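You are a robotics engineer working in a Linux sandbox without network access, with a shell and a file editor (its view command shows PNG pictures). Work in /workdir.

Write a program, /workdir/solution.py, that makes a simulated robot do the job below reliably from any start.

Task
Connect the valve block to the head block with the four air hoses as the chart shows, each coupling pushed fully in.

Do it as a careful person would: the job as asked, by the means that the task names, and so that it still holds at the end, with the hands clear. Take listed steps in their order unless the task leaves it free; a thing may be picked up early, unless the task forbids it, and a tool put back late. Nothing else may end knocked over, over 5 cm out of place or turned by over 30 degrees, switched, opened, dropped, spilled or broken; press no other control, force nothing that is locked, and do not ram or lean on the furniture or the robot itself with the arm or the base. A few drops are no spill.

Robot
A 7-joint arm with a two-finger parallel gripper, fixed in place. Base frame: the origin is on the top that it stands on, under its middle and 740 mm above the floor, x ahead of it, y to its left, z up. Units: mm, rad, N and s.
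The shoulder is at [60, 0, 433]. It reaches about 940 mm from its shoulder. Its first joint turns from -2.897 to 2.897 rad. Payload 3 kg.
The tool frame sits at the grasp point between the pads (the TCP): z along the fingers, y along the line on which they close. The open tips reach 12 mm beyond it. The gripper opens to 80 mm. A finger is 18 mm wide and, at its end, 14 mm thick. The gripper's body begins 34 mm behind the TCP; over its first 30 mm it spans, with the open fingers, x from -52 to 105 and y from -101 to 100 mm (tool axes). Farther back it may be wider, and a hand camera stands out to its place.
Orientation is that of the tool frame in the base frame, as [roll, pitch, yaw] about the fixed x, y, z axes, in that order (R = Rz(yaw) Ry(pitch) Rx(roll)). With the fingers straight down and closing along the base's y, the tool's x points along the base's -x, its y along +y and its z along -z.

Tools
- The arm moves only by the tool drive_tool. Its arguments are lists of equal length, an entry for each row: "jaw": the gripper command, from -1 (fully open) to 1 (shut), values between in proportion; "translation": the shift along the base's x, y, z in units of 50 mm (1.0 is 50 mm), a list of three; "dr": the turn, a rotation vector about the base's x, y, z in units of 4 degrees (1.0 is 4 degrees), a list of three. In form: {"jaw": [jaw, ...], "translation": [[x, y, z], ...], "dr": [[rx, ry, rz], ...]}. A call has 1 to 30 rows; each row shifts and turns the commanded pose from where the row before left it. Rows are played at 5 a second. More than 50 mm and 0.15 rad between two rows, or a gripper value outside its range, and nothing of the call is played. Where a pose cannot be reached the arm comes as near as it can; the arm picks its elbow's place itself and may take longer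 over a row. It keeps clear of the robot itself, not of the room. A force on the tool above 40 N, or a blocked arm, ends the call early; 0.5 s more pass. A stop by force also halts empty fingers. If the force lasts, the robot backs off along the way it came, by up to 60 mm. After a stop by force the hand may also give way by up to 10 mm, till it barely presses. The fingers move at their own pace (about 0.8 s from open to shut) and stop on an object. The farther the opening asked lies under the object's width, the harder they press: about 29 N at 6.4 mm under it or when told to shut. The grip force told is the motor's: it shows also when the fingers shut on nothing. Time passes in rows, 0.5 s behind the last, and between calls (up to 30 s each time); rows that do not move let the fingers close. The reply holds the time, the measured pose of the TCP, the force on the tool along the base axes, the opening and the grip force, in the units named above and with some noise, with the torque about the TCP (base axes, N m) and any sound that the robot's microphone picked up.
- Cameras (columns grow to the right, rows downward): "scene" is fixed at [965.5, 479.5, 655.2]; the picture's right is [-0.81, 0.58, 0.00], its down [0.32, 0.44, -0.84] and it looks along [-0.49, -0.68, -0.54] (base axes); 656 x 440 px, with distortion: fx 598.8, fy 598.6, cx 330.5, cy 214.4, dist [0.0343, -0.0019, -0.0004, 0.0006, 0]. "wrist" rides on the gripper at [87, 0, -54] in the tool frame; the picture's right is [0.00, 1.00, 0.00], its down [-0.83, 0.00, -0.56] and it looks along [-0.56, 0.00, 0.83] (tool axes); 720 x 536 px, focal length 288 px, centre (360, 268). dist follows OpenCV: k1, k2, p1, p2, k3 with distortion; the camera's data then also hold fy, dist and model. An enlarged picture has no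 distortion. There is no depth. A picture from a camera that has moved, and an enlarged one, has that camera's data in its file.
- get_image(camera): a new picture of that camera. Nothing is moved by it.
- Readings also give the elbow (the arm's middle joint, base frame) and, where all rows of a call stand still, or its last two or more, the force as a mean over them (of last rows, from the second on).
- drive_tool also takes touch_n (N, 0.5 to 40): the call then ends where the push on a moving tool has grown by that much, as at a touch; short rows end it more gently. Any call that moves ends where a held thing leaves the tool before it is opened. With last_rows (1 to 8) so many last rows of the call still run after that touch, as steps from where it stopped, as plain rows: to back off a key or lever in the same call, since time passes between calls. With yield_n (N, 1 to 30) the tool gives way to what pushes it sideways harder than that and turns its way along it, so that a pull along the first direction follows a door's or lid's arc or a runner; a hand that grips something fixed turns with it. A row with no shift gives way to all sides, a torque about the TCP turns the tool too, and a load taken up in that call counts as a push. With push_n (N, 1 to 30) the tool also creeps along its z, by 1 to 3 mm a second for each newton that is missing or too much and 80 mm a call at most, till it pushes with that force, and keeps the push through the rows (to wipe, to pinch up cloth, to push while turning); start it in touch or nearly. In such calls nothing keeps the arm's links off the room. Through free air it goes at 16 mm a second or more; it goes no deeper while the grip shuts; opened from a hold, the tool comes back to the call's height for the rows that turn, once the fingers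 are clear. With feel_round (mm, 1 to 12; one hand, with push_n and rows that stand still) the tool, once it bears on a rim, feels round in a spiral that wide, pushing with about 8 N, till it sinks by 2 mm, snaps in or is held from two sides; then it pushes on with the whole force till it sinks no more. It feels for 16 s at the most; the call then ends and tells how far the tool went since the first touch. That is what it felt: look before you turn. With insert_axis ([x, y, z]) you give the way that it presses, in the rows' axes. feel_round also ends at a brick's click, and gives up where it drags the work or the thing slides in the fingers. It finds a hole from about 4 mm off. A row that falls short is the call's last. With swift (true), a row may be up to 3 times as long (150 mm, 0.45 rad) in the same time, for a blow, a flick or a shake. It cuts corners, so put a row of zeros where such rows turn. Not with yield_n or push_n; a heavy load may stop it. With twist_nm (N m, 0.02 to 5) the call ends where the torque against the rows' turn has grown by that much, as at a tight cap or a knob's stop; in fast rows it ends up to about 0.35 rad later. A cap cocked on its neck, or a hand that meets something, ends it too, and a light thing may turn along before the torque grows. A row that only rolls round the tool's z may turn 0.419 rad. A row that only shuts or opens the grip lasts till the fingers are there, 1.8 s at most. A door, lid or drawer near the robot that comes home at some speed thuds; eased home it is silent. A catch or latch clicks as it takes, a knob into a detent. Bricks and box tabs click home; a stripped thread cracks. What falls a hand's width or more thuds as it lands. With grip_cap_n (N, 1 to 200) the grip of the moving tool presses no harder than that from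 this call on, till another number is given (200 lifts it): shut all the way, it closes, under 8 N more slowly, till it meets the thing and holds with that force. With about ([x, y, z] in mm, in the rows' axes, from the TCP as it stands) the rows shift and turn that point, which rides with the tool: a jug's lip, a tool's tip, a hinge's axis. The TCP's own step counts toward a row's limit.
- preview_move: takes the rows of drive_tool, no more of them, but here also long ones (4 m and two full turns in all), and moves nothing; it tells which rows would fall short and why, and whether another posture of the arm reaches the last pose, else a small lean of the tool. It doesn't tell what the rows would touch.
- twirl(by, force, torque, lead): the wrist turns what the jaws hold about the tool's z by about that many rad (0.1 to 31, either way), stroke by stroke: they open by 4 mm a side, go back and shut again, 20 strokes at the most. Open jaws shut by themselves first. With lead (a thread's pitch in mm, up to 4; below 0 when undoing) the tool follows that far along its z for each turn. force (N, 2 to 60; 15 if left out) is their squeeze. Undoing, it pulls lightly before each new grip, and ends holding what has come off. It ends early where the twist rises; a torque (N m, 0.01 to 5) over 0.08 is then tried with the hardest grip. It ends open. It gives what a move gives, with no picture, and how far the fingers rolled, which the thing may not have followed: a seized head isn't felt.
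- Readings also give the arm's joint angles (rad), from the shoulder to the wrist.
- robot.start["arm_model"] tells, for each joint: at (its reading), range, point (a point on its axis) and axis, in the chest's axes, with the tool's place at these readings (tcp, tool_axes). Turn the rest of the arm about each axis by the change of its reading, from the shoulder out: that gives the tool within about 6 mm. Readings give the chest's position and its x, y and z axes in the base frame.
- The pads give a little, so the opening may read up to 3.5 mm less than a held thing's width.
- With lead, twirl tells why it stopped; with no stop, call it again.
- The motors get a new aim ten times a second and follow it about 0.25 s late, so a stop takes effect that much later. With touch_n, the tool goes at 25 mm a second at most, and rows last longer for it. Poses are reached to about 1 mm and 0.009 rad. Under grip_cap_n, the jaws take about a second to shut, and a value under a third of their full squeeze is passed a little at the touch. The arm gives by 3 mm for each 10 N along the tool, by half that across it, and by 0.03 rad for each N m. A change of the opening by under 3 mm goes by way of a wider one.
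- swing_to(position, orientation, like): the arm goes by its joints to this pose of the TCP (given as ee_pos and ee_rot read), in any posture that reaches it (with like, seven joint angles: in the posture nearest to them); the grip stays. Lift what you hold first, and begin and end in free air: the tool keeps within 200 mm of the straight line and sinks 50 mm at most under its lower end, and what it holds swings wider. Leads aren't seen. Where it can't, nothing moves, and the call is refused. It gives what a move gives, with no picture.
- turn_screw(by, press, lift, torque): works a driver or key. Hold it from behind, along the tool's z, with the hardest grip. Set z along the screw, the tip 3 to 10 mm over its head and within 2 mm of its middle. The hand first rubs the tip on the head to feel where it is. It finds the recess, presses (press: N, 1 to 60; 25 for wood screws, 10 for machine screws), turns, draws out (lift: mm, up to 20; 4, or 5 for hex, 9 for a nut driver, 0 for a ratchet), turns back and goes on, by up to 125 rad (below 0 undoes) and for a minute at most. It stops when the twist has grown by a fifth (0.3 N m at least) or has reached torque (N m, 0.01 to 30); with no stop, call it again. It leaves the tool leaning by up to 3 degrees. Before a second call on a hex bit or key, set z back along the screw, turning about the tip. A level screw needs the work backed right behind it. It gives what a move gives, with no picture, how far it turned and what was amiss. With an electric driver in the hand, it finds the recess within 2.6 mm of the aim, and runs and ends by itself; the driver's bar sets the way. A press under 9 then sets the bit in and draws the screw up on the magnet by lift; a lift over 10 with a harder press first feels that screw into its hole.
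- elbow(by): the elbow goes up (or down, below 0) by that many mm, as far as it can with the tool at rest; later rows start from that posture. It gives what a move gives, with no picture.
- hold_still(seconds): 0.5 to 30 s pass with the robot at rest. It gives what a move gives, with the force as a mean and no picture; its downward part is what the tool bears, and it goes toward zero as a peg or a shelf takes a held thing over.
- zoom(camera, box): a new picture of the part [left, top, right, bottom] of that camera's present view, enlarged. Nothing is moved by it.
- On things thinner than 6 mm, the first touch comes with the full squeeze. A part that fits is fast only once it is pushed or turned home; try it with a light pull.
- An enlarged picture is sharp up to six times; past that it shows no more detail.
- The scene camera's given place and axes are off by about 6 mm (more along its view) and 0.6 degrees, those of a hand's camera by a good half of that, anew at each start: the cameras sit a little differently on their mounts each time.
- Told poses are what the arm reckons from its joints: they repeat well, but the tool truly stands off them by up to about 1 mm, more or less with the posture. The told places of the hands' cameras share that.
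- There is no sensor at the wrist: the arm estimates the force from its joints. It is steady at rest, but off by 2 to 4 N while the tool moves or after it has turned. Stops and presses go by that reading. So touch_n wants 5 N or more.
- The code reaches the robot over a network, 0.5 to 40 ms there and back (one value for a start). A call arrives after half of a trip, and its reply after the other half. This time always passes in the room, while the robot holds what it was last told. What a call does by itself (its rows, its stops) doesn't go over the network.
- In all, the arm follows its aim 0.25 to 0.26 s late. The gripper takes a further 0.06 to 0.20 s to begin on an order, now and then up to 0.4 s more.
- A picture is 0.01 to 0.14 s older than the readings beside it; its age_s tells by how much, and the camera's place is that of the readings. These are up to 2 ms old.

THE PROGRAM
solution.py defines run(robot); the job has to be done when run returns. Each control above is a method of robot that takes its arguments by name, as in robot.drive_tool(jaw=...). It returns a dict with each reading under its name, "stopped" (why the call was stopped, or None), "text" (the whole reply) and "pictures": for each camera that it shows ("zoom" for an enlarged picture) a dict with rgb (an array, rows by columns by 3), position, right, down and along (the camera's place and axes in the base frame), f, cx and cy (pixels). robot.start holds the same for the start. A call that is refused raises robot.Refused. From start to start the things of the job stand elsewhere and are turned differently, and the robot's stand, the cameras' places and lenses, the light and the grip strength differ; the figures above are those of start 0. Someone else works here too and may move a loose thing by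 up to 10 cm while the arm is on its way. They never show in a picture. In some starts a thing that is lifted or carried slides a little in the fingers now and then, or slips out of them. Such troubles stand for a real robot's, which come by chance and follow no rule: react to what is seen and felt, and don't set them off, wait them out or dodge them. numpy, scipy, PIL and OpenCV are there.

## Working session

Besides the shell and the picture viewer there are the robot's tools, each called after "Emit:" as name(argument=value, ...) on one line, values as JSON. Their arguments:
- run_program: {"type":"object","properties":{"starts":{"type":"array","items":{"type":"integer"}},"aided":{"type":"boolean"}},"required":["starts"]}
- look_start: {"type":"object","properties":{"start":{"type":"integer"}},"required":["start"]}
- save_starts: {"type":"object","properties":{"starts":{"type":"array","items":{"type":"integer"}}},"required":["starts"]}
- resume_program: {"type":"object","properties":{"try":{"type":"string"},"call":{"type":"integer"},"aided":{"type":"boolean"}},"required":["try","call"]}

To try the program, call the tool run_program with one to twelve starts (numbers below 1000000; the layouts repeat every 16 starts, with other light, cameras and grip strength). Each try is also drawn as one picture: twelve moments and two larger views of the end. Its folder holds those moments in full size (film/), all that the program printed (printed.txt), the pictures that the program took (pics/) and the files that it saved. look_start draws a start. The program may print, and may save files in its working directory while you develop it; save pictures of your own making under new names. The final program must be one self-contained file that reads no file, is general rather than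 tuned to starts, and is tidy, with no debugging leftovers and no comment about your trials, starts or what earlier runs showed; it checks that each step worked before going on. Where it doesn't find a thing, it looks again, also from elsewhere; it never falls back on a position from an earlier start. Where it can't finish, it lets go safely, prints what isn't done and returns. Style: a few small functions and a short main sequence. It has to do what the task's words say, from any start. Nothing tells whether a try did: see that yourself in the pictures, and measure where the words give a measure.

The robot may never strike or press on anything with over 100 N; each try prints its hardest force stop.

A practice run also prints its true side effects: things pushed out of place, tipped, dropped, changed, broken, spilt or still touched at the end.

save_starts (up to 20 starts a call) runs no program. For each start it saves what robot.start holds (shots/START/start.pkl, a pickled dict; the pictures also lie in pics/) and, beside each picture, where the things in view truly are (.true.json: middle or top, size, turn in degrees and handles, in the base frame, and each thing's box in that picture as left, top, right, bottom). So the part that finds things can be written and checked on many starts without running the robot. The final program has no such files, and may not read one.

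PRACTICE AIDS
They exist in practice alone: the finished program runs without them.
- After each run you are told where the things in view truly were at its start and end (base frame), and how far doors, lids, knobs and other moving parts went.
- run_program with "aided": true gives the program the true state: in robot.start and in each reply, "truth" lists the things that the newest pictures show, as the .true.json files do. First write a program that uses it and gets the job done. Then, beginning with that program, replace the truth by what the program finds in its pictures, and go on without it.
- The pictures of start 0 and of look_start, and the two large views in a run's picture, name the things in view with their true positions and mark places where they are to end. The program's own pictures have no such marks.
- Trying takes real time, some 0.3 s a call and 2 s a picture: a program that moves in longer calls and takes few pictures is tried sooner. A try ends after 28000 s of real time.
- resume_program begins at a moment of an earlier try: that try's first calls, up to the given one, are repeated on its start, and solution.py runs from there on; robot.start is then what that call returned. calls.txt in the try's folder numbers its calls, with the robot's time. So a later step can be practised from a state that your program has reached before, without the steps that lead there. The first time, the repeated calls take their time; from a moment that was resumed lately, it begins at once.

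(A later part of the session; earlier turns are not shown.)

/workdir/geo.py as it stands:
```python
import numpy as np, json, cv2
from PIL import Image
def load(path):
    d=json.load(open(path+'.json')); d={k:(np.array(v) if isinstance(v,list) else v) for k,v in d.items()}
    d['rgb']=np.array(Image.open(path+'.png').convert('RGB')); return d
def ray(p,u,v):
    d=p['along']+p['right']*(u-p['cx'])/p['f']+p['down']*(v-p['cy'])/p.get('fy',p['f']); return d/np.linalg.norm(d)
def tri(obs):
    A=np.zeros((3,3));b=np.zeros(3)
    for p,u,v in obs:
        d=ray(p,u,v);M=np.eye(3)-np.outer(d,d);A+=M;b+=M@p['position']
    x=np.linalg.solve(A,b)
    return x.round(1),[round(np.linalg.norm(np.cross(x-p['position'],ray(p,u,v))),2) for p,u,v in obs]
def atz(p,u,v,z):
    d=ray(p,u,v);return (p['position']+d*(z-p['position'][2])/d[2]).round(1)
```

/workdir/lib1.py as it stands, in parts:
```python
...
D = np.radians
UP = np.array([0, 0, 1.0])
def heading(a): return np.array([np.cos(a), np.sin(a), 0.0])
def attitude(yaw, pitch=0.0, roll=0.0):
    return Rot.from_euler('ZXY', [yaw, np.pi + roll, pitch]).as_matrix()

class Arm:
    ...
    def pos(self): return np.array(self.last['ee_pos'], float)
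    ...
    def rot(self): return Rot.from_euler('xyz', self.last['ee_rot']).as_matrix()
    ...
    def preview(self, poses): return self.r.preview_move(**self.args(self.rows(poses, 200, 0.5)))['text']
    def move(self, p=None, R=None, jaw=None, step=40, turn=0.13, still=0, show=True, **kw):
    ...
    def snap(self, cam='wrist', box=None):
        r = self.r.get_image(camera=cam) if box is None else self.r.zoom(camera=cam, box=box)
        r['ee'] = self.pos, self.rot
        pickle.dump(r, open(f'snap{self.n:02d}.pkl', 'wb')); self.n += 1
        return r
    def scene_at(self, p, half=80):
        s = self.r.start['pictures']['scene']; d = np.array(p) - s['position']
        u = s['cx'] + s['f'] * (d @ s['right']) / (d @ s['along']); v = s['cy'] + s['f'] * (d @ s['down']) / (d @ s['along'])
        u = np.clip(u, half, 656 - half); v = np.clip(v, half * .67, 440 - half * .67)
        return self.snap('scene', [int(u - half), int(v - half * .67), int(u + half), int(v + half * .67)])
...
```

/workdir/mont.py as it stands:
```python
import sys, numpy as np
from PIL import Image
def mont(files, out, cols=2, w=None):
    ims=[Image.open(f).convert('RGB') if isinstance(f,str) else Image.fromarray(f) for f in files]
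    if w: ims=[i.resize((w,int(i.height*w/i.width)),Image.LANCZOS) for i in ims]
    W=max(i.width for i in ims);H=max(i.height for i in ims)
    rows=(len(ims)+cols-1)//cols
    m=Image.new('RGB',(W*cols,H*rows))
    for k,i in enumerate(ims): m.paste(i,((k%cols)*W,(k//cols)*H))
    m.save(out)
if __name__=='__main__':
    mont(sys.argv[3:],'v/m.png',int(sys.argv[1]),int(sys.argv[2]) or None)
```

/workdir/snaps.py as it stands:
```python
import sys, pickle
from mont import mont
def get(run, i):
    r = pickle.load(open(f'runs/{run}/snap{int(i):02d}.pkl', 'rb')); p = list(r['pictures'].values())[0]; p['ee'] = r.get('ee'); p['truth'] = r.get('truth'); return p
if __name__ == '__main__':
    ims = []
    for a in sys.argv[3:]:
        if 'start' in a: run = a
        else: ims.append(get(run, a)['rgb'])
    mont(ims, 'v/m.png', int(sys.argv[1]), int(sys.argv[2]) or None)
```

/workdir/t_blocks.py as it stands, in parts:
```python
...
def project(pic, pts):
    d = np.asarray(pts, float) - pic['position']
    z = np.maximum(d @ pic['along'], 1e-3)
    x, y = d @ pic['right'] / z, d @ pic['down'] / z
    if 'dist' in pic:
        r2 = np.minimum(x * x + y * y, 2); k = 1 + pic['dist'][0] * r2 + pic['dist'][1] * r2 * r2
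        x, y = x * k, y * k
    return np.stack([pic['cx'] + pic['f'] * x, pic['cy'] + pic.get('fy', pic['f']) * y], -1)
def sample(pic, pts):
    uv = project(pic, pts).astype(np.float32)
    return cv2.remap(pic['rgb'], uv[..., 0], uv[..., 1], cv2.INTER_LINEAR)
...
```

View /workdir/v/m.png

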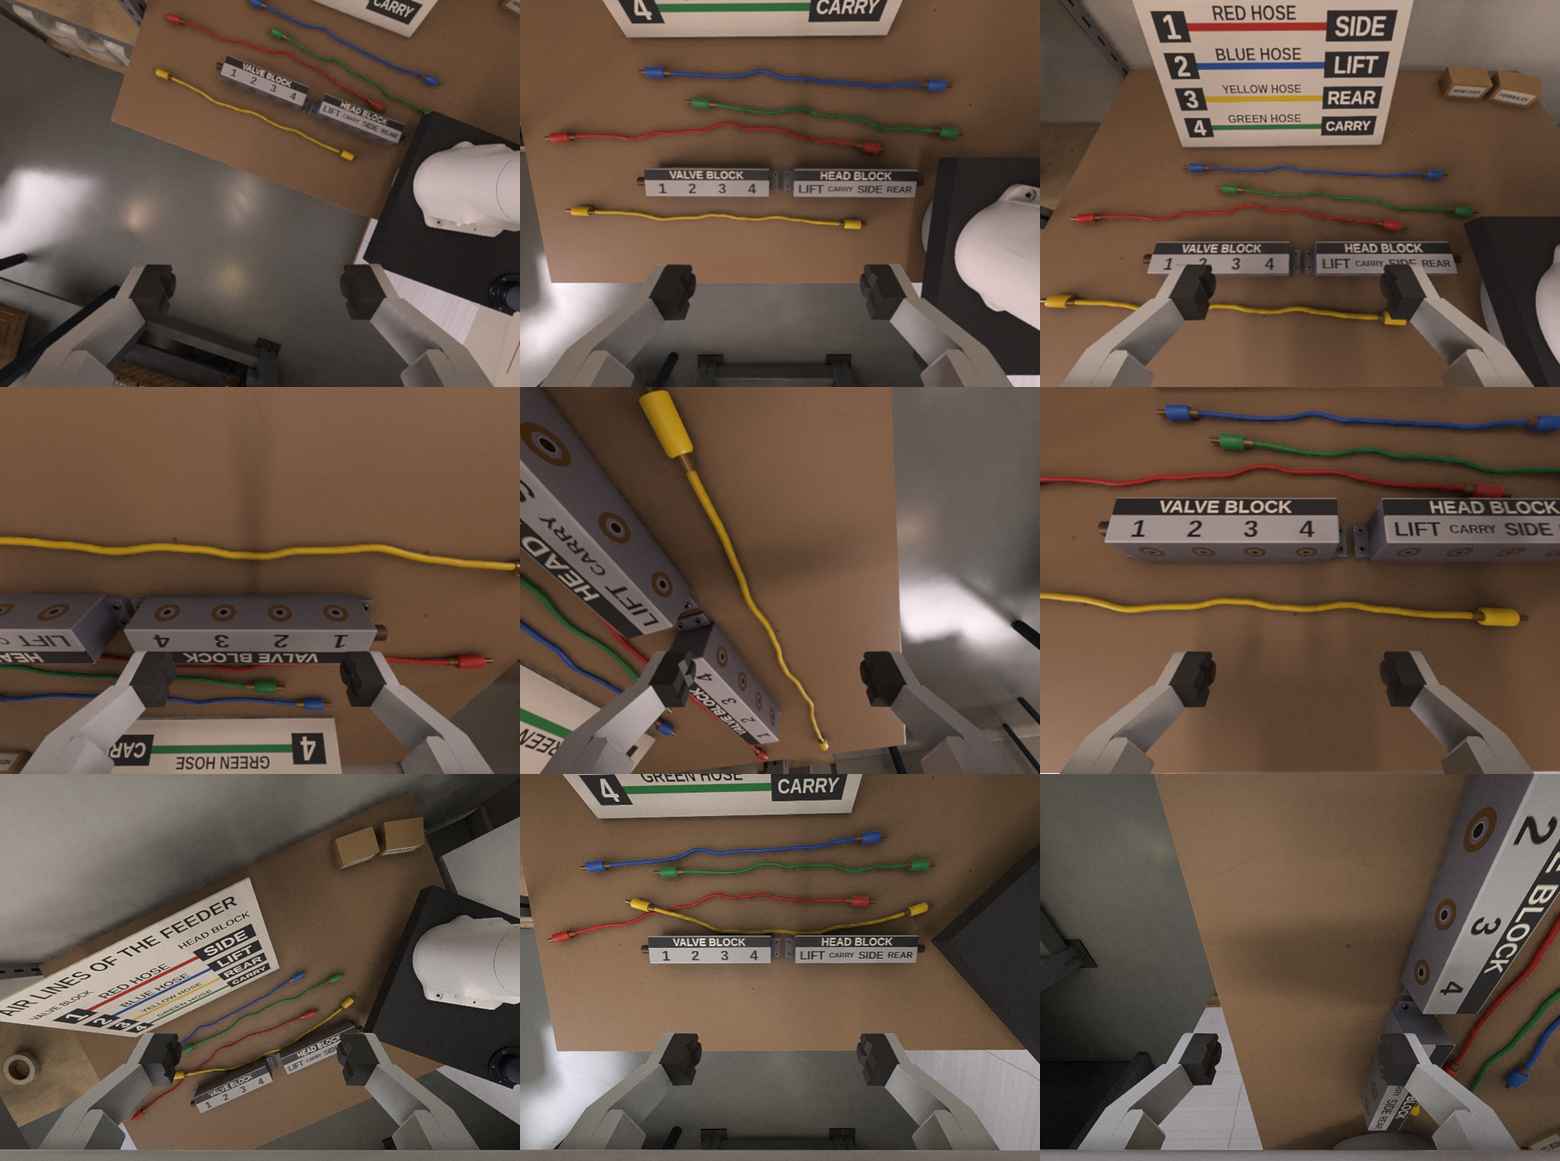

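```bash
cd /workdir; cat > t_cal.py <<'EOF'
import numpy as np, cv2, sys
from scipy.optimize import least_squares
from scipy.spatial.transform import Rotation as Rot
from snaps import get
from mont import mont
from t_blocks import project, sample
from lib1 import heading, UP, D
US = np.array([192, 144, 96, 48, -48, -96, -144, -192.])
def patch(c, a, b, w, h, s):
    i, j = np.meshgrid(np.arange(-w, w + s / 2, s), np.arange(-h, h + s / 2, s))
    return c + i[..., None] * a + j[..., None] * b
def ports(x):
    u, n = heading(x[2]), heading(x[2] + np.pi / 2)
    return np.array([x[0], x[1], 22]) + 22 * n + US[:, None] * u, u, n
def corrected(pic, k):
    p, R = pic['ee']; Q = R @ Rot.from_rotvec(k[3:]).as_matrix() @ R.T
    return dict(pic, position=pic['position'] + R @ k[:3], **{a: Q @ pic[a] for a in ('right', 'down', 'along')})
def find_port(pic, p, u, n, reach):
    v = pic['position'] - p
    if v @ n < 0.3 * np.linalg.norm(v): return None
    s = 0.25
    r = np.linalg.norm(patch(0, u, UP, 13, 13, s), axis=2)
    T = cv2.GaussianBlur(((r > 6) & (r < 10.5)).astype(np.float32), (0, 0), 2)
    g = patch(p, u, UP, 13 + reach, 13 + reach, s)
    im = sample(pic, g).astype(np.float32)
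    f = (im[..., 0] - im[..., 2]) / (im.sum(2) + 60)
    _, m, _, l = cv2.minMaxLoc(cv2.matchTemplate(f, T, cv2.TM_CCOEFF_NORMED))
    q = g[l[1] + 52, l[0] + 52]
    return (m, project(pic, q), sample(pic, patch(q, u, UP, 15, 15, s))) if m > 0.8 else None
def calib(pics, x0, verbose=True):
    x = np.r_[x0, np.zeros(6)]
    for reach in (22, 5, 3):
        P, u, n = ports(x); obs = []
        for i, pic in enumerate(pics):
            for j, p in enumerate(P):
                o = find_port(corrected(pic, x[3:]), p, u, n, reach)
                if o: obs.append((i, j) + o)
        def res(x):
            P = ports(x)[0]; cp = [corrected(p, x[3:]) for p in pics]
            return np.r_[np.concatenate([(project(cp[i], P[j]) - uv) * np.linalg.norm(P[j] - cp[i]['position']) / cp[i]['f'] / 0.4 for i, j, m, uv, _ in obs]), x[3:6] / 4, x[6:] / 0.007]
        s = least_squares(res, x, loss='soft_l1', x_scale=[1, 1, .01, 1, 1, 1, .01, .01, .01]); x = s.x
    if verbose:
        print(len(obs), x[:2].round(2), np.degrees(x[2]).round(2), x[3:6].round(2), np.degrees(x[6:]).round(2), 'rms', (np.std(s.fun[:-6]) * .4).round(2))
    return x, obs, s.fun[:-6].reshape(-1, 2) * .4
if __name__ == '__main__':
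  for run, x0 in (('005_start0', (430, -90, 0)), ('005_start13', (386, -98, 0)), ('005_start3', (298, 390, D(45)))):
    pics = [get(run, i) for i in range(4, 11)]
    x, obs, r = calib(pics, x0)
    for i in range(7): print('  ', i, [(o[1], round(o[2], 2), *r[k].round(1).tolist()) for k, o in enumerate(obs) if o[0] == i]) if run == '005_start0' else 0
    for sub in ([0, 1, 2], [3, 4, 5, 6], [3, 5, 6], [3, 4, 5]): calib([pics[i] for i in sub], x0)
    if run == '005_start0': mont([o[4] for o in obs], 'v/m.png', 10)
EOF
python3 t_cal.py
```

```text
34 [430.54 -86.27] 0.05 [ 4.4  -0.74 -0.71] [-0.56  0.07  0.2 ] rms 0.17
   0 [(0, 0.94, -0.1, -0.0), (1, 0.95, -0.0, -0.0), (2, 0.95, -0.0, -0.0), (3, 0.95, 0.1, -0.2), (4, 0.94, -0.0, -0.2), (5, 0.94, -0.3, -0.2)]
   1 [(1, 0.93, -0.5, 0.1), (2, 0.94, -0.2, 0.1), (3, 0.94, -0.2, 0.1), (4, 0.95, -0.0, -0.0), (5, 0.95, -0.0, -0.0), (6, 0.95, 0.0, -0.0), (7, 0.95, 0.2, -0.2)]
   2 [(0, 0.92, 0.1, 0.1), (1, 0.92, 0.1, 0.1), (2, 0.93, 0.2, -0.0), (3, 0.94, 0.2, -0.0), (4, 0.94, 0.2, -0.0), (5, 0.93, 0.3, 0.0), (6, 0.92, 0.0, 0.0), (7, 0.92, 0.0, 0.0)]
   3 [(0, 0.85, 0.4, -0.0), (1, 0.88, 0.4, 0.0), (2, 0.92, 0.3, 0.2), (3, 0.94, 0.3, 0.3), (4, 0.94, 0.2, 0.2), (5, 0.95, -0.2, 0.1), (6, 0.95, -0.3, 0.1)]
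   4 [(0, 0.91, 0.0, -0.2), (1, 0.93, -0.2, -0.1), (2, 0.94, -0.2, -0.3)]
   5 []
   6 [(1, 0.94, -0.1, 0.0), (2, 0.94, -0.1, -0.0), (3, 0.94, -0.0, -0.0)]
21 [430.96 -90.79] 0.05 [-0.13 -0.13 -0.54] [-0.54  0.05  0.24] rms 0.13
13 [430.79 -86.27] 0.13 [ 4.43 -0.2  -0.66] [-0.36  0.07  0.1 ] rms 0.08
17 [428.63 -87.05] -1.28 [ 3.1   0.65 -2.58] [-1.1   0.33  1.51] rms 1.14
17 [432.51 -88.71] 0.56 [ 2.58 -1.73 -0.72] [-0.11  0.08 -0.13] rms 0.53
32 [380.37 -87.33] 0.05 [ 0.04 -0.11  8.9 ] [-0.37 -0.22 -0.56] rms 0.18
20 [380.61 -87.9 ] 0.16 [-0.19  0.09  9.21] [-0.36 -0.34 -0.63] rms 0.09
11 [381.73 -89.39] 0.18 [-1.31 -1.19  9.32] [-0.03 -0.29 -0.72] rms 0.33
10 [381.3  -89.13] -0.12 [-1.45 -0.68  9.09] [-0.15 -0.24 -0.43] rms 0.07
15 [382.14 -89.79] 0.44 [-1.45 -1.4   9.41] [ 0.09 -0.3  -0.81] rms 0.45
34 [295.73 383.88] 45.04 [2.51 1.24 3.03] [ 0.23  0.06 -0.05] rms 0.22
21 [297.1  381.36] 45.06 [-0.05  0.05  3.29] [ 0.2  -0.01 -0.1 ] rms 0.09
16 [295.64 382.72] 44.93 [2.11 0.65 1.7 ] [-0.08  0.28  0.32] rms 0.58
17 [294.27 382.14] 43.62 [1.51 1.57 1.31] [-0.64  0.26  1.24] rms 0.96
17 [298.2 383.4] 45.3 [ 1.12 -0.79  3.  ] [ 0.24  0.04 -0.26] rms 0.33
```

View /workdir/v/m.png

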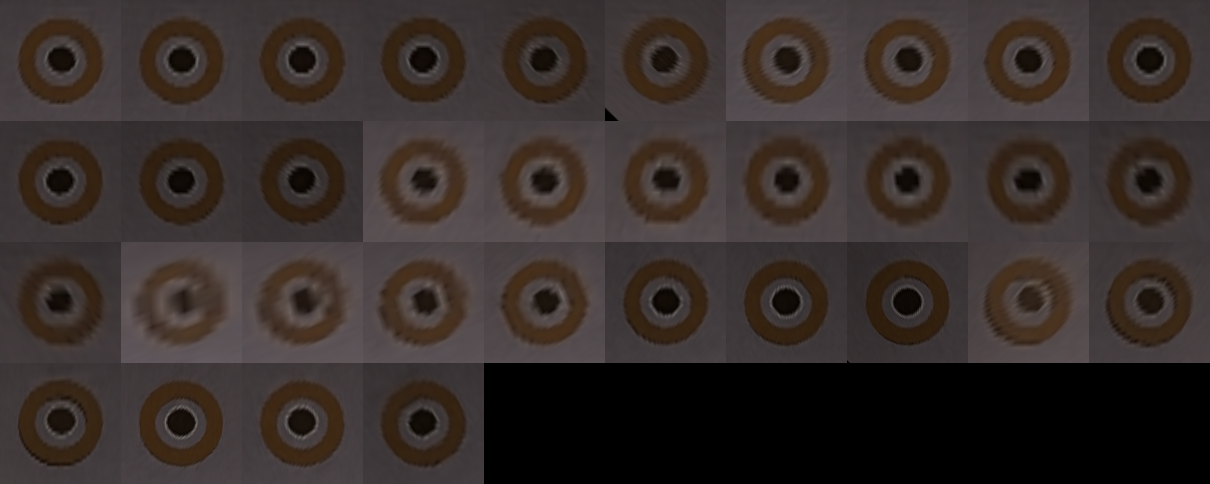

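```bash
cd /workdir; sed -e 's/np.array(\[x\[0\], x\[1\], 22\])/np.array([x[0], x[1], 22 + x[9]])/; s/v @ n < 0.3/v @ n < 0.2/; s/np.zeros(6)\]/np.zeros(7)]/; s/x\[3:\])/x[3:9])/g; s/x\[6:\]/x[6:9]/g; s/1, 1, 1, .01, .01, .01\]/1, 1, 1, .01, .01, .01, 1]/' t_cal.py > t_cal2.py; python3 -c "
from t_cal2 import *
from geo import tri, atz
for run, x0 in (('005_start0', (430, -90, 0)), ('005_start13', (386, -98, 0)), ('005_start3', (298, 390, D(45)))):
    pics = [get(run, i) for i in range(4, 11)]
    x, obs, r = calib(pics, x0); print(22+x[9], sum(o[0]==5 for o in obs))
    np.save(f'runs/{run}/cal.npy',x)
x=np.load('runs/005_start13/cal.npy')
c=lambda i: corrected(get('005_start13',i),x[3:9])
k=720/520
print('plate', tri([(c(0),431*k,112*k),(c(1),(955-520)*k,158*k),(c(2),(1503-1040)*k,217*k)]), tri([(c(0),424*k,113*k),(c(1),(938-520)*k,158*k),(c(2),(1464-1040)*k,222*k)]))
print('block', tri([(c(4),123*k,(625-387)*k),(c(9),(1338-1040)*k,(542-387)*k),(c(1),(769-520)*k,196*k)]), tri([(c(9),(1337-1040)*k,(499-387)*k),(c(1),(769-520)*k,170*k),(c(2),(1289-1040)*k,242*k)]))
print('table',atz(c(1),(551-520)*k,283*k,0),atz(c(2),(1130-1040)*k,72*k,0))
print('chart',atz(c(1),(629-520)*k,39*k,0),atz(c(1),(887-520)*k,35*k,0))
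"
```

```text
43 [430.41 -86.25] 0.03 [ 4.41 -0.59 -4.91] [-0.52  0.08  0.25] rms 0.16
26.16370481060913 8
40 [379.92 -87.2 ] -0.06 [0.07 0.1  4.77] [-0.31 -0.21 -0.42] rms 0.27
26.19886581936338 7
41 [295.69 383.78] 45.03 [ 2.49  1.12 -0.64] [ 0.21  0.07 -0.04] rms 0.21
25.571020811715698 7
plate (array([ 152.4, -122.6,  115.8]), [np.float64(7.52), np.float64(9.39), np.float64(14.18)]) (array([ 152.1, -129. ,   78.7]), [np.float64(2.75), np.float64(2.81), np.float64(0.42)])
block (array([400.2, -65.6,  42.6]), [np.float64(1.8), np.float64(1.78), np.float64(0.34)]) (array([ 400.1, -108.6,   46.1]), [np.float64(0.26), np.float64(0.34), np.float64(0.55)])
table [832.8 118.    0. ] [ 826.8 -564.8    0. ]
chart [ 629.8 -317.7    0. ] [ 206.7 -328.     0. ]
```

```bash
cd /workdir; cat lib1.py > solution.py; cat >> solution.py <<'EOF'

def run(robot):
    a = Arm(robot)
    s = robot.start['pictures']['scene']
    p = np.array([520, 20, 190.]); v = p + [0, 0, 50] - s['position']; v /= np.linalg.norm(v)
    yaw = np.arctan2(v[1], v[0]); el = np.arcsin(-v[2])
    a.move([450, -50, 320])
    a.move(p, attitude(yaw, -el), jaw=0.6, still=2); a.scene_at(p - 60 * a.rot[:, 2], 150)
    a.move(p, attitude(yaw + D(90), 0, el), still=2)
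    if abs(a.rot[:, 1] @ v) < 0.9: a.move(p, attitude(yaw + D(90), 0, -el), still=2)
    a.scene_at(p - 60 * a.rot[:, 2], 150)
    a.move([330, -20, 140], attitude(D(270), 0, D(-20)))
    print(a.rot[:, 2])
    if a.rot[0, 2] > 0: print('sign!'); return
    port = np.array([188, -65, 26.])
    for px in (188, 210, 236):
      for pitch in (0, 15):
        for roll in {188: (30, 35, 40, 45), 210: (25, 30, 35, 40), 236: (10, 15, 20, 25, 30)}[px]:
            R = attitude(D(270), D(pitch), D(-roll))
            t = np.array([px, -65 + 17, 26]) - 7 * R[:, 2]
            print(px, pitch, roll, a.preview([(t + [0, 22, 0] - 60 * R[:, 2], R), (t + [0, 22, 0], R), (t, R)]))
EOF
```

```text
(no output)
```

Emit:
run_program(starts=[13], aided=true)

```text
start 13: the program ran to its end; ended at 11 s after 32 calls; force stops 0; side effects: none; picture: runs/006_start13/film.png
truly, at the start (base frame, mm): red hose middle [490.0, -168.0, 4.0]; red coupling middle [758.0, -160.0, 8.0], turned 94.0 degrees; red coupling middle [223.0, -146.0, 8.0], turned 80.0 degrees; blue hose middle [355.0, -258.0, 4.0]; blue coupling middle [589.0, -265.0, 8.0], turned 88.0 degrees; blue coupling middle [121.0, -249.0, 8.0], turned 88.0 degrees; yellow hose middle [495.0, -18.0, 4.0]; yellow coupling middle [743.0, -30.0, 8.0], turned 87.0 degrees; yellow coupling middle [246.0, -6.0, 8.0], turned 87.0 degrees; green hose middle [304.0, -197.0, 4.0]; green coupling middle [517.0, -218.0, 8.0], turned 84.0 degrees; green coupling middle [91.0, -173.0, 8.0], turned 85.0 degrees; hose chart middle [423.0, -418.0, 133.0], turned -179.0 degrees
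truly, at the end (base frame, mm): red hose middle [490.0, -168.0, 4.0]; red coupling middle [758.0, -160.0, 8.0], turned 94.0 degrees; red coupling middle [223.0, -146.0, 8.0], turned 80.0 degrees; blue hose middle [355.0, -258.0, 4.0]; blue coupling middle [589.0, -265.0, 8.0], turned 88.0 degrees; blue coupling middle [121.0, -249.0, 8.0], turned 88.0 degrees; yellow hose middle [495.0, -18.0, 4.0]; yellow coupling middle [743.0, -30.0, 8.0], turned 87.0 degrees; yellow coupling middle [246.0, -6.0, 8.0], turned 87.0 degrees; green hose middle [304.0, -197.0, 4.0]; green coupling middle [517.0, -218.0, 8.0], turned 84.0 degrees; green coupling middle [91.0, -173.0, 8.0], turned 85.0 degrees; hose chart middle [423.0, -418.0, 133.0], turned -179.0 degrees
re of the arm reaches the last pose)
188 0 45 every row is in reach
188 15 30 would fall short: row 1, 2, 3 (row 1: the arm would meet the robot's body; short by 13.0 mm and 0.035 rad; no clear posture reaches the last pose from here; it does with the tool turned by [-0.367, 0.349, 0.105] rad about the base axes)
188 15 35 would fall short: row 2, 3 (row 2: the arm would meet the robot's body; short by 55.0 mm and 0.0 rad; no clear posture reaches the last pose from here; it does with the tool turned by [-0.035, 0.244, -0.052] rad about the base axes)
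188 15 40 would fall short: row 2, 3 (row 2: the arm would meet the robot's body; short by 33.0 mm and 0.0 rad; no clear posture reaches the last pose from here; it does with the tool turned by [-0.175, 0.175, 0.087] rad about the base axes)
188 15 45 would fall short: row 3, 4 (row 3: the arm would meet the robot's body; short by 11.0 mm and 0.0 rad; another posture of the arm reaches the last pose)
210 0 25 would fall short: row 2, 3 (row 2: the arm would meet the robot's body; short by 44.0 mm and 0.0 rad; no clear posture reaches the last pose from here; it does with the tool turned by [-0.175, 0.192, 0.07] rad about the base axes)
210 0 30 every row is in reach
210 0 35 every row is in reach
210 0 40 every row is in reach
210 15 25 would fall short: row 2, 3 (row 2: the arm would meet the robot's body; short by 57.0 mm and 0.0 rad; no clear posture reaches the last pose from here; it does with the tool turned by [-0.192, 0.175, 0.035] rad about the base axes)
210 15 30 would fall short: row 2 (row 2: the arm would meet the robot's body; short by 15.0 mm and 0.0 rad; another posture of the arm reaches the last pose)
210 15 35 every row is in reach
210 15 40 every row is in reach
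236 0 10 would fall short: row 2, 3 (row 2: the arm would meet the robot's body; short by 59.0 mm and 0.0 rad; no clear posture reaches the last pose from here; it does with the tool turned by [-0.175, 0.192, 0.035] rad about the base axes)
236 0 15 every row is in reach
236 0 20 every row is in reach
236 0 25 every row is in reach
236 0 30 every row is in reach
236 15 10 would fall short: row 1, 2, 3 (row 1: the arm would meet the robot's body; short by 6.0 mm and 0.017 rad; no clear posture reaches the last pose from here; it does with the tool turned by [-0.192, 0.175, -0.017] rad about the base axes)
236 15 15 every row is in reach
236 15 20 every row is in reach
236 15 25 every row is in reach
236 15 30 every row is in reach
```

```bash
cd /workdir; head -9 runs/006_start13/printed.txt; python3 -c "
from t_cal2 import *
ims=[]
for i,ax in ((0,1),(1,0)):
    pic=get('006_start13',i);p,R=pic['ee']
    im=sample(pic,patch(p-50*R[:,2],R[:,ax],R[:,2],125,80,1/3)).copy()
    for x in range(-120,121,20): cv2.line(im,(int((x+125)*3),0),(int((x+125)*3),480),(0,255,255) if x else (255,0,0),1)
    for z in range(-120,21,20): cv2.line(im,(0,int((z+130)*3)),(750,int((z+130)*3)),(0,255,255) if z else (255,0,0),1)
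    ims.append(im)
mont(ims,'v/m.png',2)
"
```

```text
1.5 want [450. -50. 320.] got [449.6, -49.6, 320.3] F [-2.6, 0.1, 0.1] w 79.9 q3 0.206
4.3 want [520.  20. 190.] got [520.3, 20.1, 190.5] F [-4.26, 0.97, -0.26] w 15.6 q3 0.0
8.4 want [520.  20. 190.] got [519.4, 20.1, 191.0] F [-5.73, 0.4, 2.46] w 15.6 q3 -1.367
10.9 want [330. -20. 140.] got [329.4, -20.5, 140.6] F [-2.4, -0.5, 1.2] w 15.6 q3 -1.304
[-3.38758640e-01 -7.96482420e-04 -9.40872972e-01]
188 0 30 would fall short: row 1, 2, 3 (row 1: the arm would meet the robot's body; short by 5.0 mm and 0.0 rad; no clear posture reaches the last pose from here; it does with the tool turned by [0.0, 0.262, 0.0] rad about the base axes)
188 0 35 would fall short: row 2, 3 (row 2: the arm would meet the robot's body; short by 44.0 mm and 0.0 rad; no clear posture reaches the last pose from here; it does with the tool turned by [-0.157, 0.192, 0.105] rad about the base axes)
188 0 40 would fall short: row 2, 3 (row 2: the arm would meet the robot's body; short by 21.0 mm and 0.0 rad; another posture of the arm reaches the last pose)
188 0 45 every row is in reach
```

View /workdir/v/m.png

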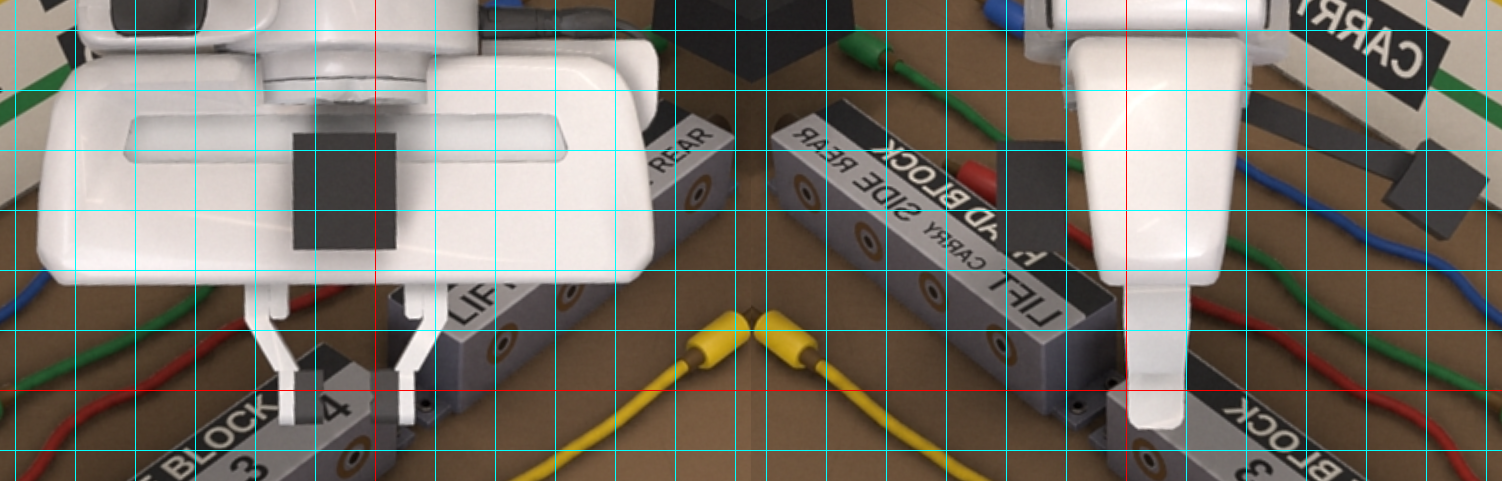

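```bash
cd /workdir; cat lib1.py > solution.py; cat >> solution.py <<'EOF'

def run(robot):
    a = Arm(robot)
    def tr(r, col): print([ (t['centre'], t['yaw'], t['tilt']) for t in r['truth'] if t['name'] == col + ' coupling'])
    a.move([600, -100, 200], attitude(D(270)))
    a.move([728, -179, 60], attitude(D(362)), jaw=0.2)
    a.move([728, -179, 14], step=15, still=1)
    a.move(jaw=1)
    g = a.pos[2] - 8
    a.move(a.pos + [0, 0, 80], still=2)
    tr(a.snap('wrist', [280, 290, 440, 410]), 'red')
    a.move([622.4, -20, 90], attitude(D(270)), step=25, still=2)
    for dx, dz in [(4, 0), (3, 0), (0, 3), (2, 0), (0, -2), (0, 2), (-2, 0), (1, 0), (0, 0)]:
        a.move([622.4 + dx, -24, 26 + g + dz], step=15, still=2, show=False)
        print(dx, dz, a.pos, a.last['force'])
        a.move([622.4 + dx, -44, 26 + g + dz], step=2, touch_n=5)
        tr(a.snap('wrist'), 'red')
        if 'click' in a.last['text']: break
    for i in range(9):
        r = a.move(a.aim[0] + [0, -2, 0], still=2)
        if r['force'][1] > 22: break
    tr(a.snap(), 'red')
    a.move(a.pos, still=2)
    for i in range(4):
        r = a.move(a.aim[0] + [0, 2, 0], still=2)
        if r['force'][1] < -8: break
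    a.move(a.pos, still=2)
    a.move(jaw=0.2)
    a.move(a.pos + [0, 0, 100], still=2)
    tr(a.snap('scene', [260, 290, 370, 365]), 'red')
    a.snap('scene')
    a.move([430, -60, 300], attitude(D(270), D(25))); tr(a.snap(), 'red')
EOF
```

```text
(no output)
```

Emit:
run_program(starts=[0], aided=true)

```text
start 0: the program ran to its end; ended at 59 s after 54 calls; force stops 0; side effects: none; picture: runs/007_start0/film.png
truly, at the start (base frame, mm): red hose middle [468.0, -189.0, 4.0]; red coupling middle [736.0, -179.0, 8.0], turned 92.0 degrees; red coupling middle [199.0, -196.0, 8.0], turned 92.0 degrees; blue hose middle [540.0, -284.0, 4.0]; blue coupling middle [774.0, -296.0, 8.0], turned 87.0 degrees; blue coupling middle [307.0, -269.0, 8.0], turned 87.0 degrees; yellow hose middle [435.0, -147.0, 4.0]; yellow coupling middle [684.0, -139.0, 8.0], turned 92.0 degrees; yellow coupling middle [186.0, -155.0, 8.0], turned 92.0 degrees; green hose middle [418.0, -231.0, 4.0]; green coupling middle [632.0, -229.0, 8.0], turned 90.0 degrees; green coupling middle [204.0, -229.0, 8.0], turned 90.0 degrees
truly, at the end (base frame, mm): red hose middle [455.0, -68.0, 29.0]; red coupling middle [622.0, -53.0, 26.0], turned 0.0 degrees; red coupling middle [241.0, -206.0, 8.0], turned 113.0 degrees; blue hose middle [540.0, -284.0, 4.0]; blue coupling middle [774.0, -296.0, 8.0], turned 87.0 degrees; blue coupling middle [307.0, -269.0, 8.0], turned 87.0 degrees; yellow hose middle [435.0, -147.0, 4.0]; yellow coupling middle [684.0, -139.0, 8.0], turned 92.0 degrees; yellow coupling middle [186.0, -155.0, 8.0], turned 92.0 degrees; green hose middle [418.0, -231.0, 4.0]; green coupling middle [632.0, -229.0, 8.0], turned 90.0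 degrees; green coupling middle [204.0, -229.0, 8.0], turned 90.0 degrees; hose chart middle [377.0, -429.0, 133.0], turned -174.0 degrees
l got
[([622.0, -41.0, 26.0], 0.0, 90), ([241.0, -205.0, 8.0], 113.0, 90)]
1 0 [622.5 -23.8  32.2] [-1.1, -0.8, 1.1]
37.8 want [623.4 -44.   31.7] got [622.2, -36.6, 32.0] F [-1.0, -3.5, -1.5] w 14.7 q3 -0.03 stopped in row 9: the force on the tool changed by as much as was asked; the commanded pose now lies on the row's line, as far along as the tool got
[([622.0, -45.0, 26.0], 0.0, 90), ([241.0, -205.0, 8.0], 113.0, 90)]
0 0 [622.6 -22.6  32. ] [0.4, 0.7, -2.1]
40.8 want [622.4 -44.   31.7] got [622.1, -32.6, 32.0] F [0.5, -2.0, 0.7] w 14.7 q3 -0.026 stopped in row 7: the force on the tool changed by as much as was asked; the commanded pose now lies on the row's line, as far along as the tool got
[([622.0, -41.0, 26.0], 0.0, 90), ([241.0, -205.0, 8.0], 113.0, 90)]
41.9 want [622.1 -34.6  32. ] got [622.4, -33.7, 32.1] F [-2.58, -0.48, 1.83] w 14.7 q3 -0.026
43.0 want [622.1 -36.6  32. ] got [622.3, -35.0, 32.1] F [-2.74, 1.67, 2.55] w 14.7 q3 -0.024
44.1 want [622.1 -38.6  32. ] got [622.0, -36.8, 32.2] F [-2.8, 1.77, 2.26] w 14.7 q3 -0.024
45.2 want [622.1 -40.6  32. ] got [622.2, -38.0, 32.1] F [-3.93, 3.7, 1.69] w 14.7 q3 -0.024
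46.3 want [622.1 -42.6  32. ] got [622.0, -38.9, 32.0] F [-3.96, 6.92, 3.63] w 14.7 q3 -0.023
47.4 want [622.1 -44.6  32. ] got [621.9, -40.0, 32.1] F [-4.08, 9.46, 4.19] w 14.7 q3 -0.021
48.5 want [622.1 -46.6  32. ] got [622.0, -42.7, 32.0] F [-3.72, 9.74, 3.19] w 14.7 q3 -0.021
49.6 want [622.1 -48.6  32. ] got [622.0, -44.2, 32.0] F [-5.08, 9.58, 4.55] w 14.7 q3 -0.021 heard: snap
50.7 want [622.1 -50.6  32. ] got [622.0, -44.5, 32.0] F [-4.07, 11.03, 4.13] w 14.7 q3 -0.021
[([622.0, -53.0, 26.0], 0.0, 90), ([241.0, -206.0, 8.0], 113.0, 90)]
51.8 want [622.  -44.5  32. ] got [622.1, -44.5, 31.9] F [-1.91, 0.98, 2.42] w 14.7 q3 -0.024
52.9 want [622.  -42.5  32. ] got [622.1, -44.4, 31.9] F [-2.26, -4.84, 2.45] w 14.7 q3 -0.026
54.0 want [622.  -40.5  32. ] got [622.2, -44.4, 31.8] F [-3.18, -9.05, 2.62] w 14.7 q3 -0.028
55.1 want [622.2 -44.4  31.8] got [622.1, -44.4, 31.9] F [-3.81, -2.93, 3.14] w 14.7 q3 -0.024
56.0 want [622.2 -44.4  31.8] got [622.9, -43.6, 32.1] F [-0.99, -1.89, 3.01] w 31.8 q3 -0.024
57.5 want [622.9 -43.6 132.1] got [623.1, -43.6, 131.9] F [-2.43, -0.41, 1.78] w 31.8 q3 -0.03
[([622.0, -53.0, 26.0], 0.0, 90), ([241.0, -206.0, 8.0], 113.0, 90)]
59.5 want [430. -60. 300.] got [430.5, -59.9, 299.1] F [-0.9, 0.3, 0.8] w 31.8 q3 -0.293
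[([622.0, -53.0, 26.0], 0.0, 90), ([241.0, -206.0, 8.0], 113.0, 90)]
```

```bash
cd /workdir; head -c 2600 runs/007_start0/printed.txt; ls runs/007_start0
```

```text
3.1 want [ 600. -100.  200.] got [599.9, -100.4, 200.1] F [2.9, 1.4, -2.8] w 80.0 q3 -0.033
6.2 want [ 728. -179.   60.] got [728.1, -180.3, 59.3] F [2.1, -2.2, -2.9] w 31.7 q3 0.232
7.7 want [ 728. -179.   14.] got [728.0, -179.4, 13.7] F [0.6, -0.3, -0.4] w 31.7 q3 0.218
8.8 want [ 728. -179.   14.] got [728.0, -179.4, 13.7] F [0.63, 0.23, -0.15] w 14.7 q3 0.218
10.1 want [ 728.  -179.4   93.7] got [727.4, -179.7, 93.7] F [0.21, 2.09, -2.03] w 14.7 q3 0.232
[([736.0, -179.0, 88.0], 92.0, 90), ([211.0, -197.0, 8.0], 92.0, 90)]
13.7 want [622.4 -20.   90. ] got [622.7, -20.2, 89.7] F [0.01, -1.28, -2.5] w 14.7 q3 -0.061
4 0 [626.7 -24.5  31.4] [0.0, 0.5, -0.5]
16.9 want [626.4 -44.   31.7] got [626.5, -30.5, 31.3] F [2.1, 2.9, -2.5] w 14.7 q3 -0.038 stopped in row 5: the force on the tool changed by as much as was asked; the commanded pose now lies on the row's line, as far along as the tool got
[([626.0, -39.0, 25.0], 0.0, 90), ([241.0, -205.0, 8.0], 113.0, 90)]
3 0 [625.5 -24.2  31.8] [0.6, 1.0, -1.7]
19.9 want [625.4 -44.   31.7] got [624.8, -30.8, 31.3] F [-2.1, 0.1, 1.4] w 14.7 q3 -0.037 stopped in row 6: the force on the tool changed by as much as was asked; the commanded pose now lies on the row's line, as far along as the tool got
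[([625.0, -39.0, 26.0], 0.0, 90), ([241.0, -205.0, 8.0], 113.0, 90)]
0 3 [622.6 -24.5  34.7] [0.2, -1.1, 0.9]
22.8 want [622.4 -44.   34.7] got [622.7, -30.9, 34.6] F [2.6, 1.7, -1.8] w 14.7 q3 -0.033 stopped in row 6: the force on the tool changed by as much as was asked; the commanded pose now lies on the row's line, as far along as the tool got
[([623.0, -39.0, 29.0], 0.0, 90), ([241.0, -205.0, 8.0], 113.0, 90)]
2 0 [624.4 -23.9  31.8] [2.4, 0.9, -1.8]
25.7 want [624.4 -44.   31.7] got [623.6, -31.5, 31.8] F [-1.3, -0.1, 0.3] w 14.7 q3 -0.033 stopped in row 7: the force on the tool changed by as much as was asked; the commanded pose now lies on the row's line, as far along as the tool got
[([624.0, -40.0, 26.0], 0.0, 90), ([241.0, -205.0, 8.0], 113.0, 90)]
0 -2 [623.3 -24.8  29.6] [-2.8, -2.2, -0.5]
28.6 want [622.4 -44.   29.7] got [622.9, -31.7, 30.6] F [-1.5, -0.2, 2.0] w 14.7 q3 -0.033 stopped in row 6: the force on the tool changed by as much as was asked; the commanded pose now lies on the row's line, as far along as the tool got
[([623.0, -40.0, 25.0], 0.0, 90), ([241.0, -205.0, 8.0], 113.0, 90)]
0 2 [623.2 -23.9  32.8] [0.6, -0.2, 0.1]
31.5 want [622.4 -44.   33.7] got [622.1, -32.4, 32.1] F [-1.4, 1.2, -2.3] w 14.7 q3 -0.026 stopped in row 6: the force on the tool changed by as much as was asked; the commandcalls.txt
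film
film.png
pics
printed.txt
snap00.pkl
snap01.pkl
snap02.pkl
snap03.pkl
snap04.pkl
snap05.pkl
snap06.pkl
snap07.pkl
snap08.pkl
snap09.pkl
snap10.pkl
snap11.pkl
snap12.pkl
snap13.pkl
solution.py
```

```bash
cd /workdir; python3 snaps.py 2 640 007_start0 0 11 12 13
```

```text
(no output)
```

View /workdir/v/m.png

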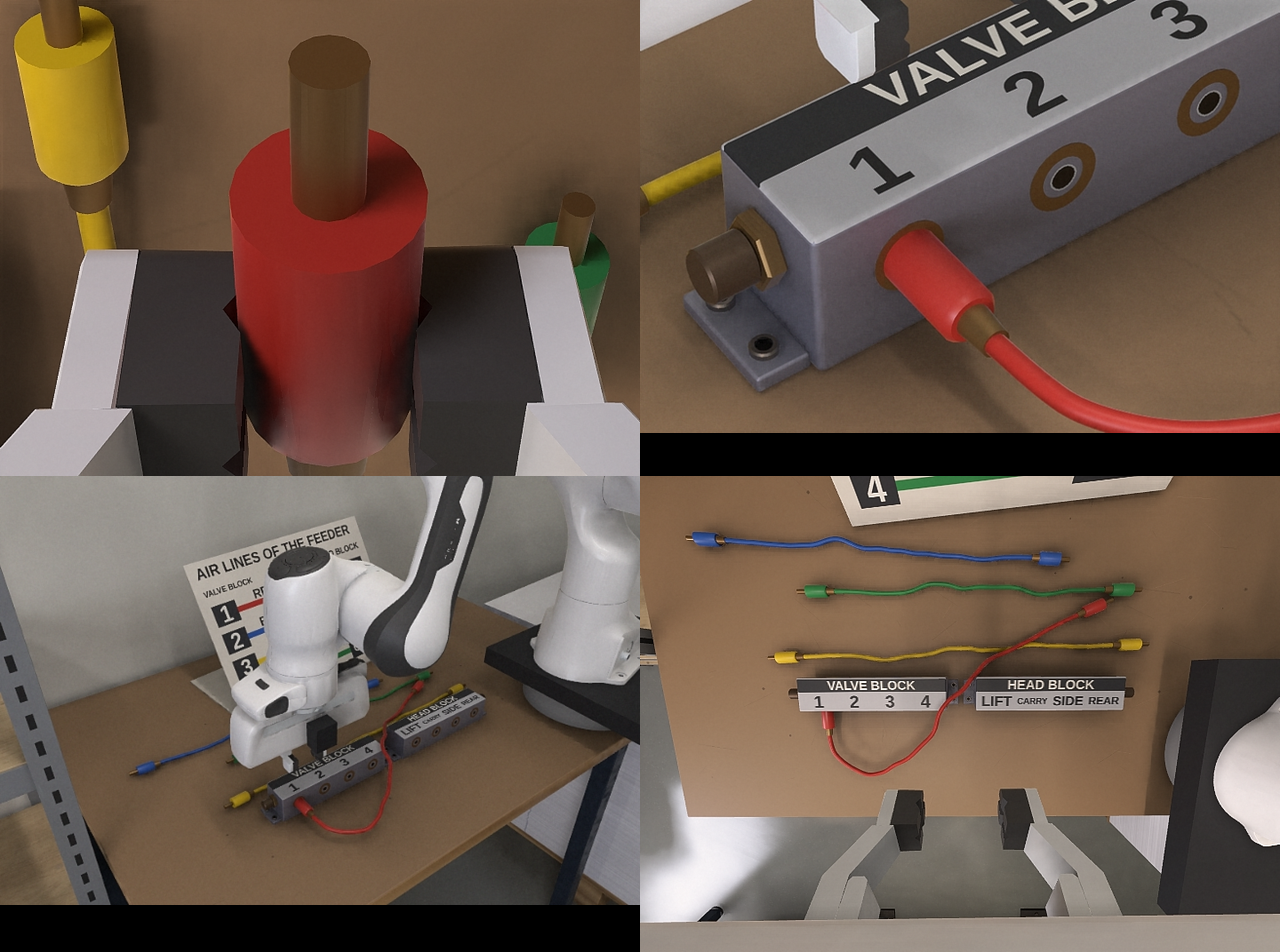

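```bash
cd /workdir; df -h . | tail -1; python3 -c "
from t_cal2 import *
from geo import tri, atz
x=np.load('runs/005_start13/cal.npy')
c=lambda i: corrected(get('005_start13',i),x[3:9])
# block height by photo-consistency of the label
for run in ('005_start13','005_start0','005_start3'):
  y=np.load(f'runs/{run}/cal.npy'); u,n=heading(y[2]),heading(y[2]+np.pi/2); sc=[]
  ps=[corrected(get(run,i),y[3:9]) for i in (4,9,6)]
  for z in np.arange(42,49,.5):
    g=patch(np.array([y[0],y[1],z])+120*u+12*n,u,n,50,8,.5)
    a=[sample(p,g).mean(2).ravel() for p in ps]; sc.append((round(np.corrcoef(a)[0,1],3),z))
  print(max(sc), 'port',22+y[9])
A,B=np.array([629.8,-317.7,0]),np.array([206.7,-328,0]);a=(B-A)/np.linalg.norm(B-A);back=np.array([-a[1],a[0],0])
sc=[]
for s in range(50,62):
    up=back*np.cos(D(s))+UP*np.sin(D(s)); g=patch((A+B)/2+35*up,a,-up,200,20,1)
    sc.append((np.corrcoef([sample(c(i),g).mean(2).ravel() for i in (1,2,6)])[0,1:].round(2),s))
print(sc)
up=back*np.cos(D(55))+UP*np.sin(D(55))
im=sample(c(2),patch((A+B)/2+160*up,a,-up,220,170,.5)).copy()
for k in range(-200,201,40): cv2.putText(im,str(k),((k+220)*2,675),0,.4,(0,255,255)); cv2.line(im,((k+220)*2,0),((k+220)*2,680),(0,200,255),1)
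for k in range(0,321,40): cv2.putText(im,str(k),(0,(330-k)*2),0,.4,(0,255,255)); cv2.line(im,(0,(330-k)*2),(880,(330-k)*2),(0,200,255),1)
u,n=heading(x[2]),heading(x[2]+np.pi/2)
b=sample(c(9),patch(np.array([x[0],x[1],45])+0*u,-u,n,220,35,.5))
from PIL import Image
Image.fromarray(np.vstack([im,b])).save('v/m.png')
"
```

```text
/dev/vda        252G  1.6G   80G   2% /
(np.float64(0.969), np.float64(45.5)) port 26.19886581936338
(np.float64(0.932), np.float64(46.5)) port 26.16370481060913
(np.float64(0.933), np.float64(45.5)) port 25.571020811715698
[(array([0.47, 0.25]), 50), (array([0.49, 0.25]), 51), (array([0.51, 0.25]), 52), (array([0.53, 0.26]), 53), (array([0.55, 0.26]), 54), (array([0.57, 0.27]), 55), (array([0.59, 0.28]), 56), (array([0.61, 0.3 ]), 57), (array([0.63, 0.33]), 58), (array([0.66, 0.36]), 59), (array([0.68, 0.4 ]), 60), (array([0.71, 0.45]), 61)]
```

View /workdir/v/m.png

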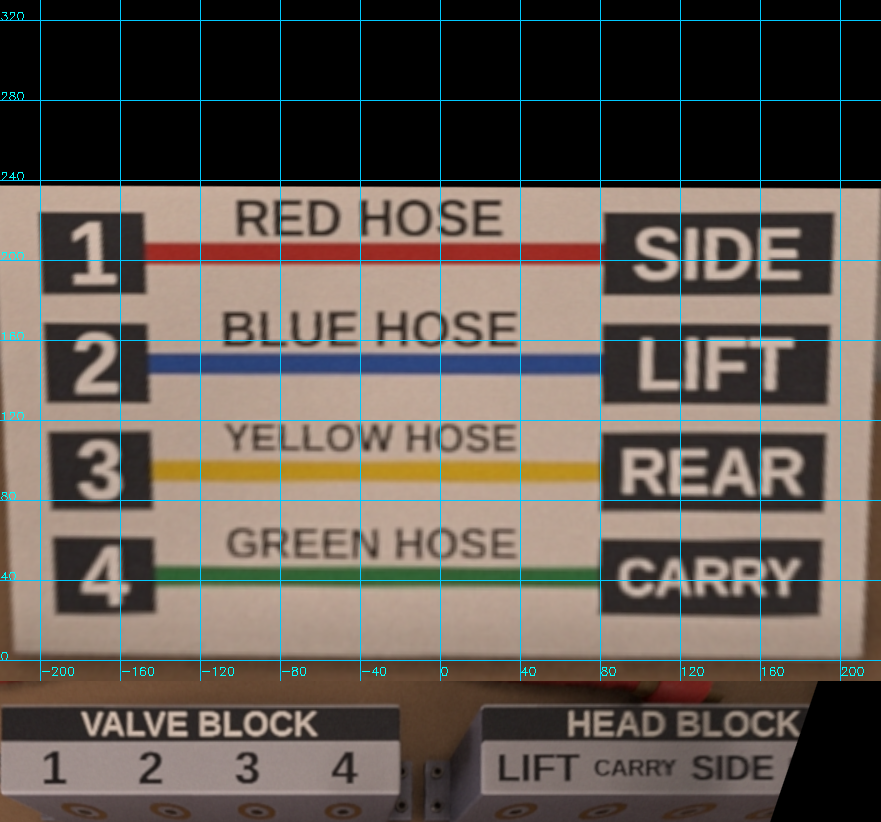

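```bash
cd /workdir; python3 -c "
from t_cal2 import *
x=np.load('runs/005_start13/cal.npy')
c=lambda i: corrected(get('005_start13',i),x[3:9])
A,B=np.array([629.8,-317.7,0]),np.array([206.7,-328,0]);a=(B-A)/np.linalg.norm(B-A);back=np.array([-a[1],a[0],0])
for off in (0,-2,-4):
  up=back*np.cos(D(62))+UP*np.sin(D(62))
  im=sample(c(2),patch((A+B)/2+off*back+115*up,a,up,205,112,.5)).max(2)
  m=cv2.morphologyEx((im<75).astype(np.uint8),cv2.MORPH_OPEN,np.ones((3,3)))
  n,l,s,_=cv2.connectedComponentsWithStats(m)
  print(off,[(t[0]/2-205,(t[0]+t[2])/2-205,(t[1]+t[3]/2)/2+3,t[3]/2) for t in s[1:].tolist() if t[4]>3000])
import pickle
# colour statistics
for run,i in (('007_start0',0),('005_start13',1),('005_start3',1)):
    im=get(run,i)['rgb'];h=cv2.cvtColor(im.astype(np.float32)/255,cv2.COLOR_RGB2HSV)
    H,S=h[...,0],h[...,1]; ok=h[...,2]>.12
    print(run,[(int(b),int(n)) for n,b in zip(*np.histogram(H[ok&(S>.6)],np.arange(0,361,6))) if n>40])
"

```

```text
0 [(78.5, 187.5, 42.75, 37.5), (-189.5, -139.5, 44.0, 38.0), (80.0, 187.0, 96.25, 37.5), (-188.5, -140.0, 96.75, 37.5), (79.0, 186.5, 148.75, 37.5), (-187.5, -138.5, 149.25, 36.5), (79.5, 186.0, 201.0, 37.0), (-186.5, -138.5, 201.25, 36.5)]
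-2 [(78.0, 187.0, 44.25, 37.5), (-188.5, -139.0, 45.5, 38.0), (79.5, 186.5, 97.25, 37.5), (-187.5, -139.5, 98.0, 37.0), (78.5, 186.0, 149.75, 37.5), (-186.5, -137.5, 150.5, 37.0), (79.0, 185.5, 202.0, 37.0), (-185.5, -138.0, 202.25, 36.5)]
-4 [(78.0, 186.0, 46.0, 37.0), (-187.5, -138.5, 47.0, 37.0), (79.5, 185.5, 98.5, 37.0), (-186.5, -139.0, 99.5, 37.0), (78.5, 185.0, 151.0, 37.0), (-185.5, -137.0, 151.5, 37.0), (79.0, 184.5, 202.75, 36.5), (-184.5, -137.0, 203.25, 36.5)]
007_start0 [(0, 44040), (6, 3456), (12, 2105), (18, 2310), (24, 5763), (30, 2573), (36, 2513), (42, 17747), (132, 621)]
005_start13 [(0, 1413), (6, 1323), (12, 281), (18, 82), (24, 203), (30, 549), (36, 2093), (42, 100), (216, 82), (222, 191)]
005_start3 [(0, 1308), (6, 1005), (12, 150), (24, 77), (30, 264), (36, 916), (42, 1804), (216, 432), (222, 162)]
```

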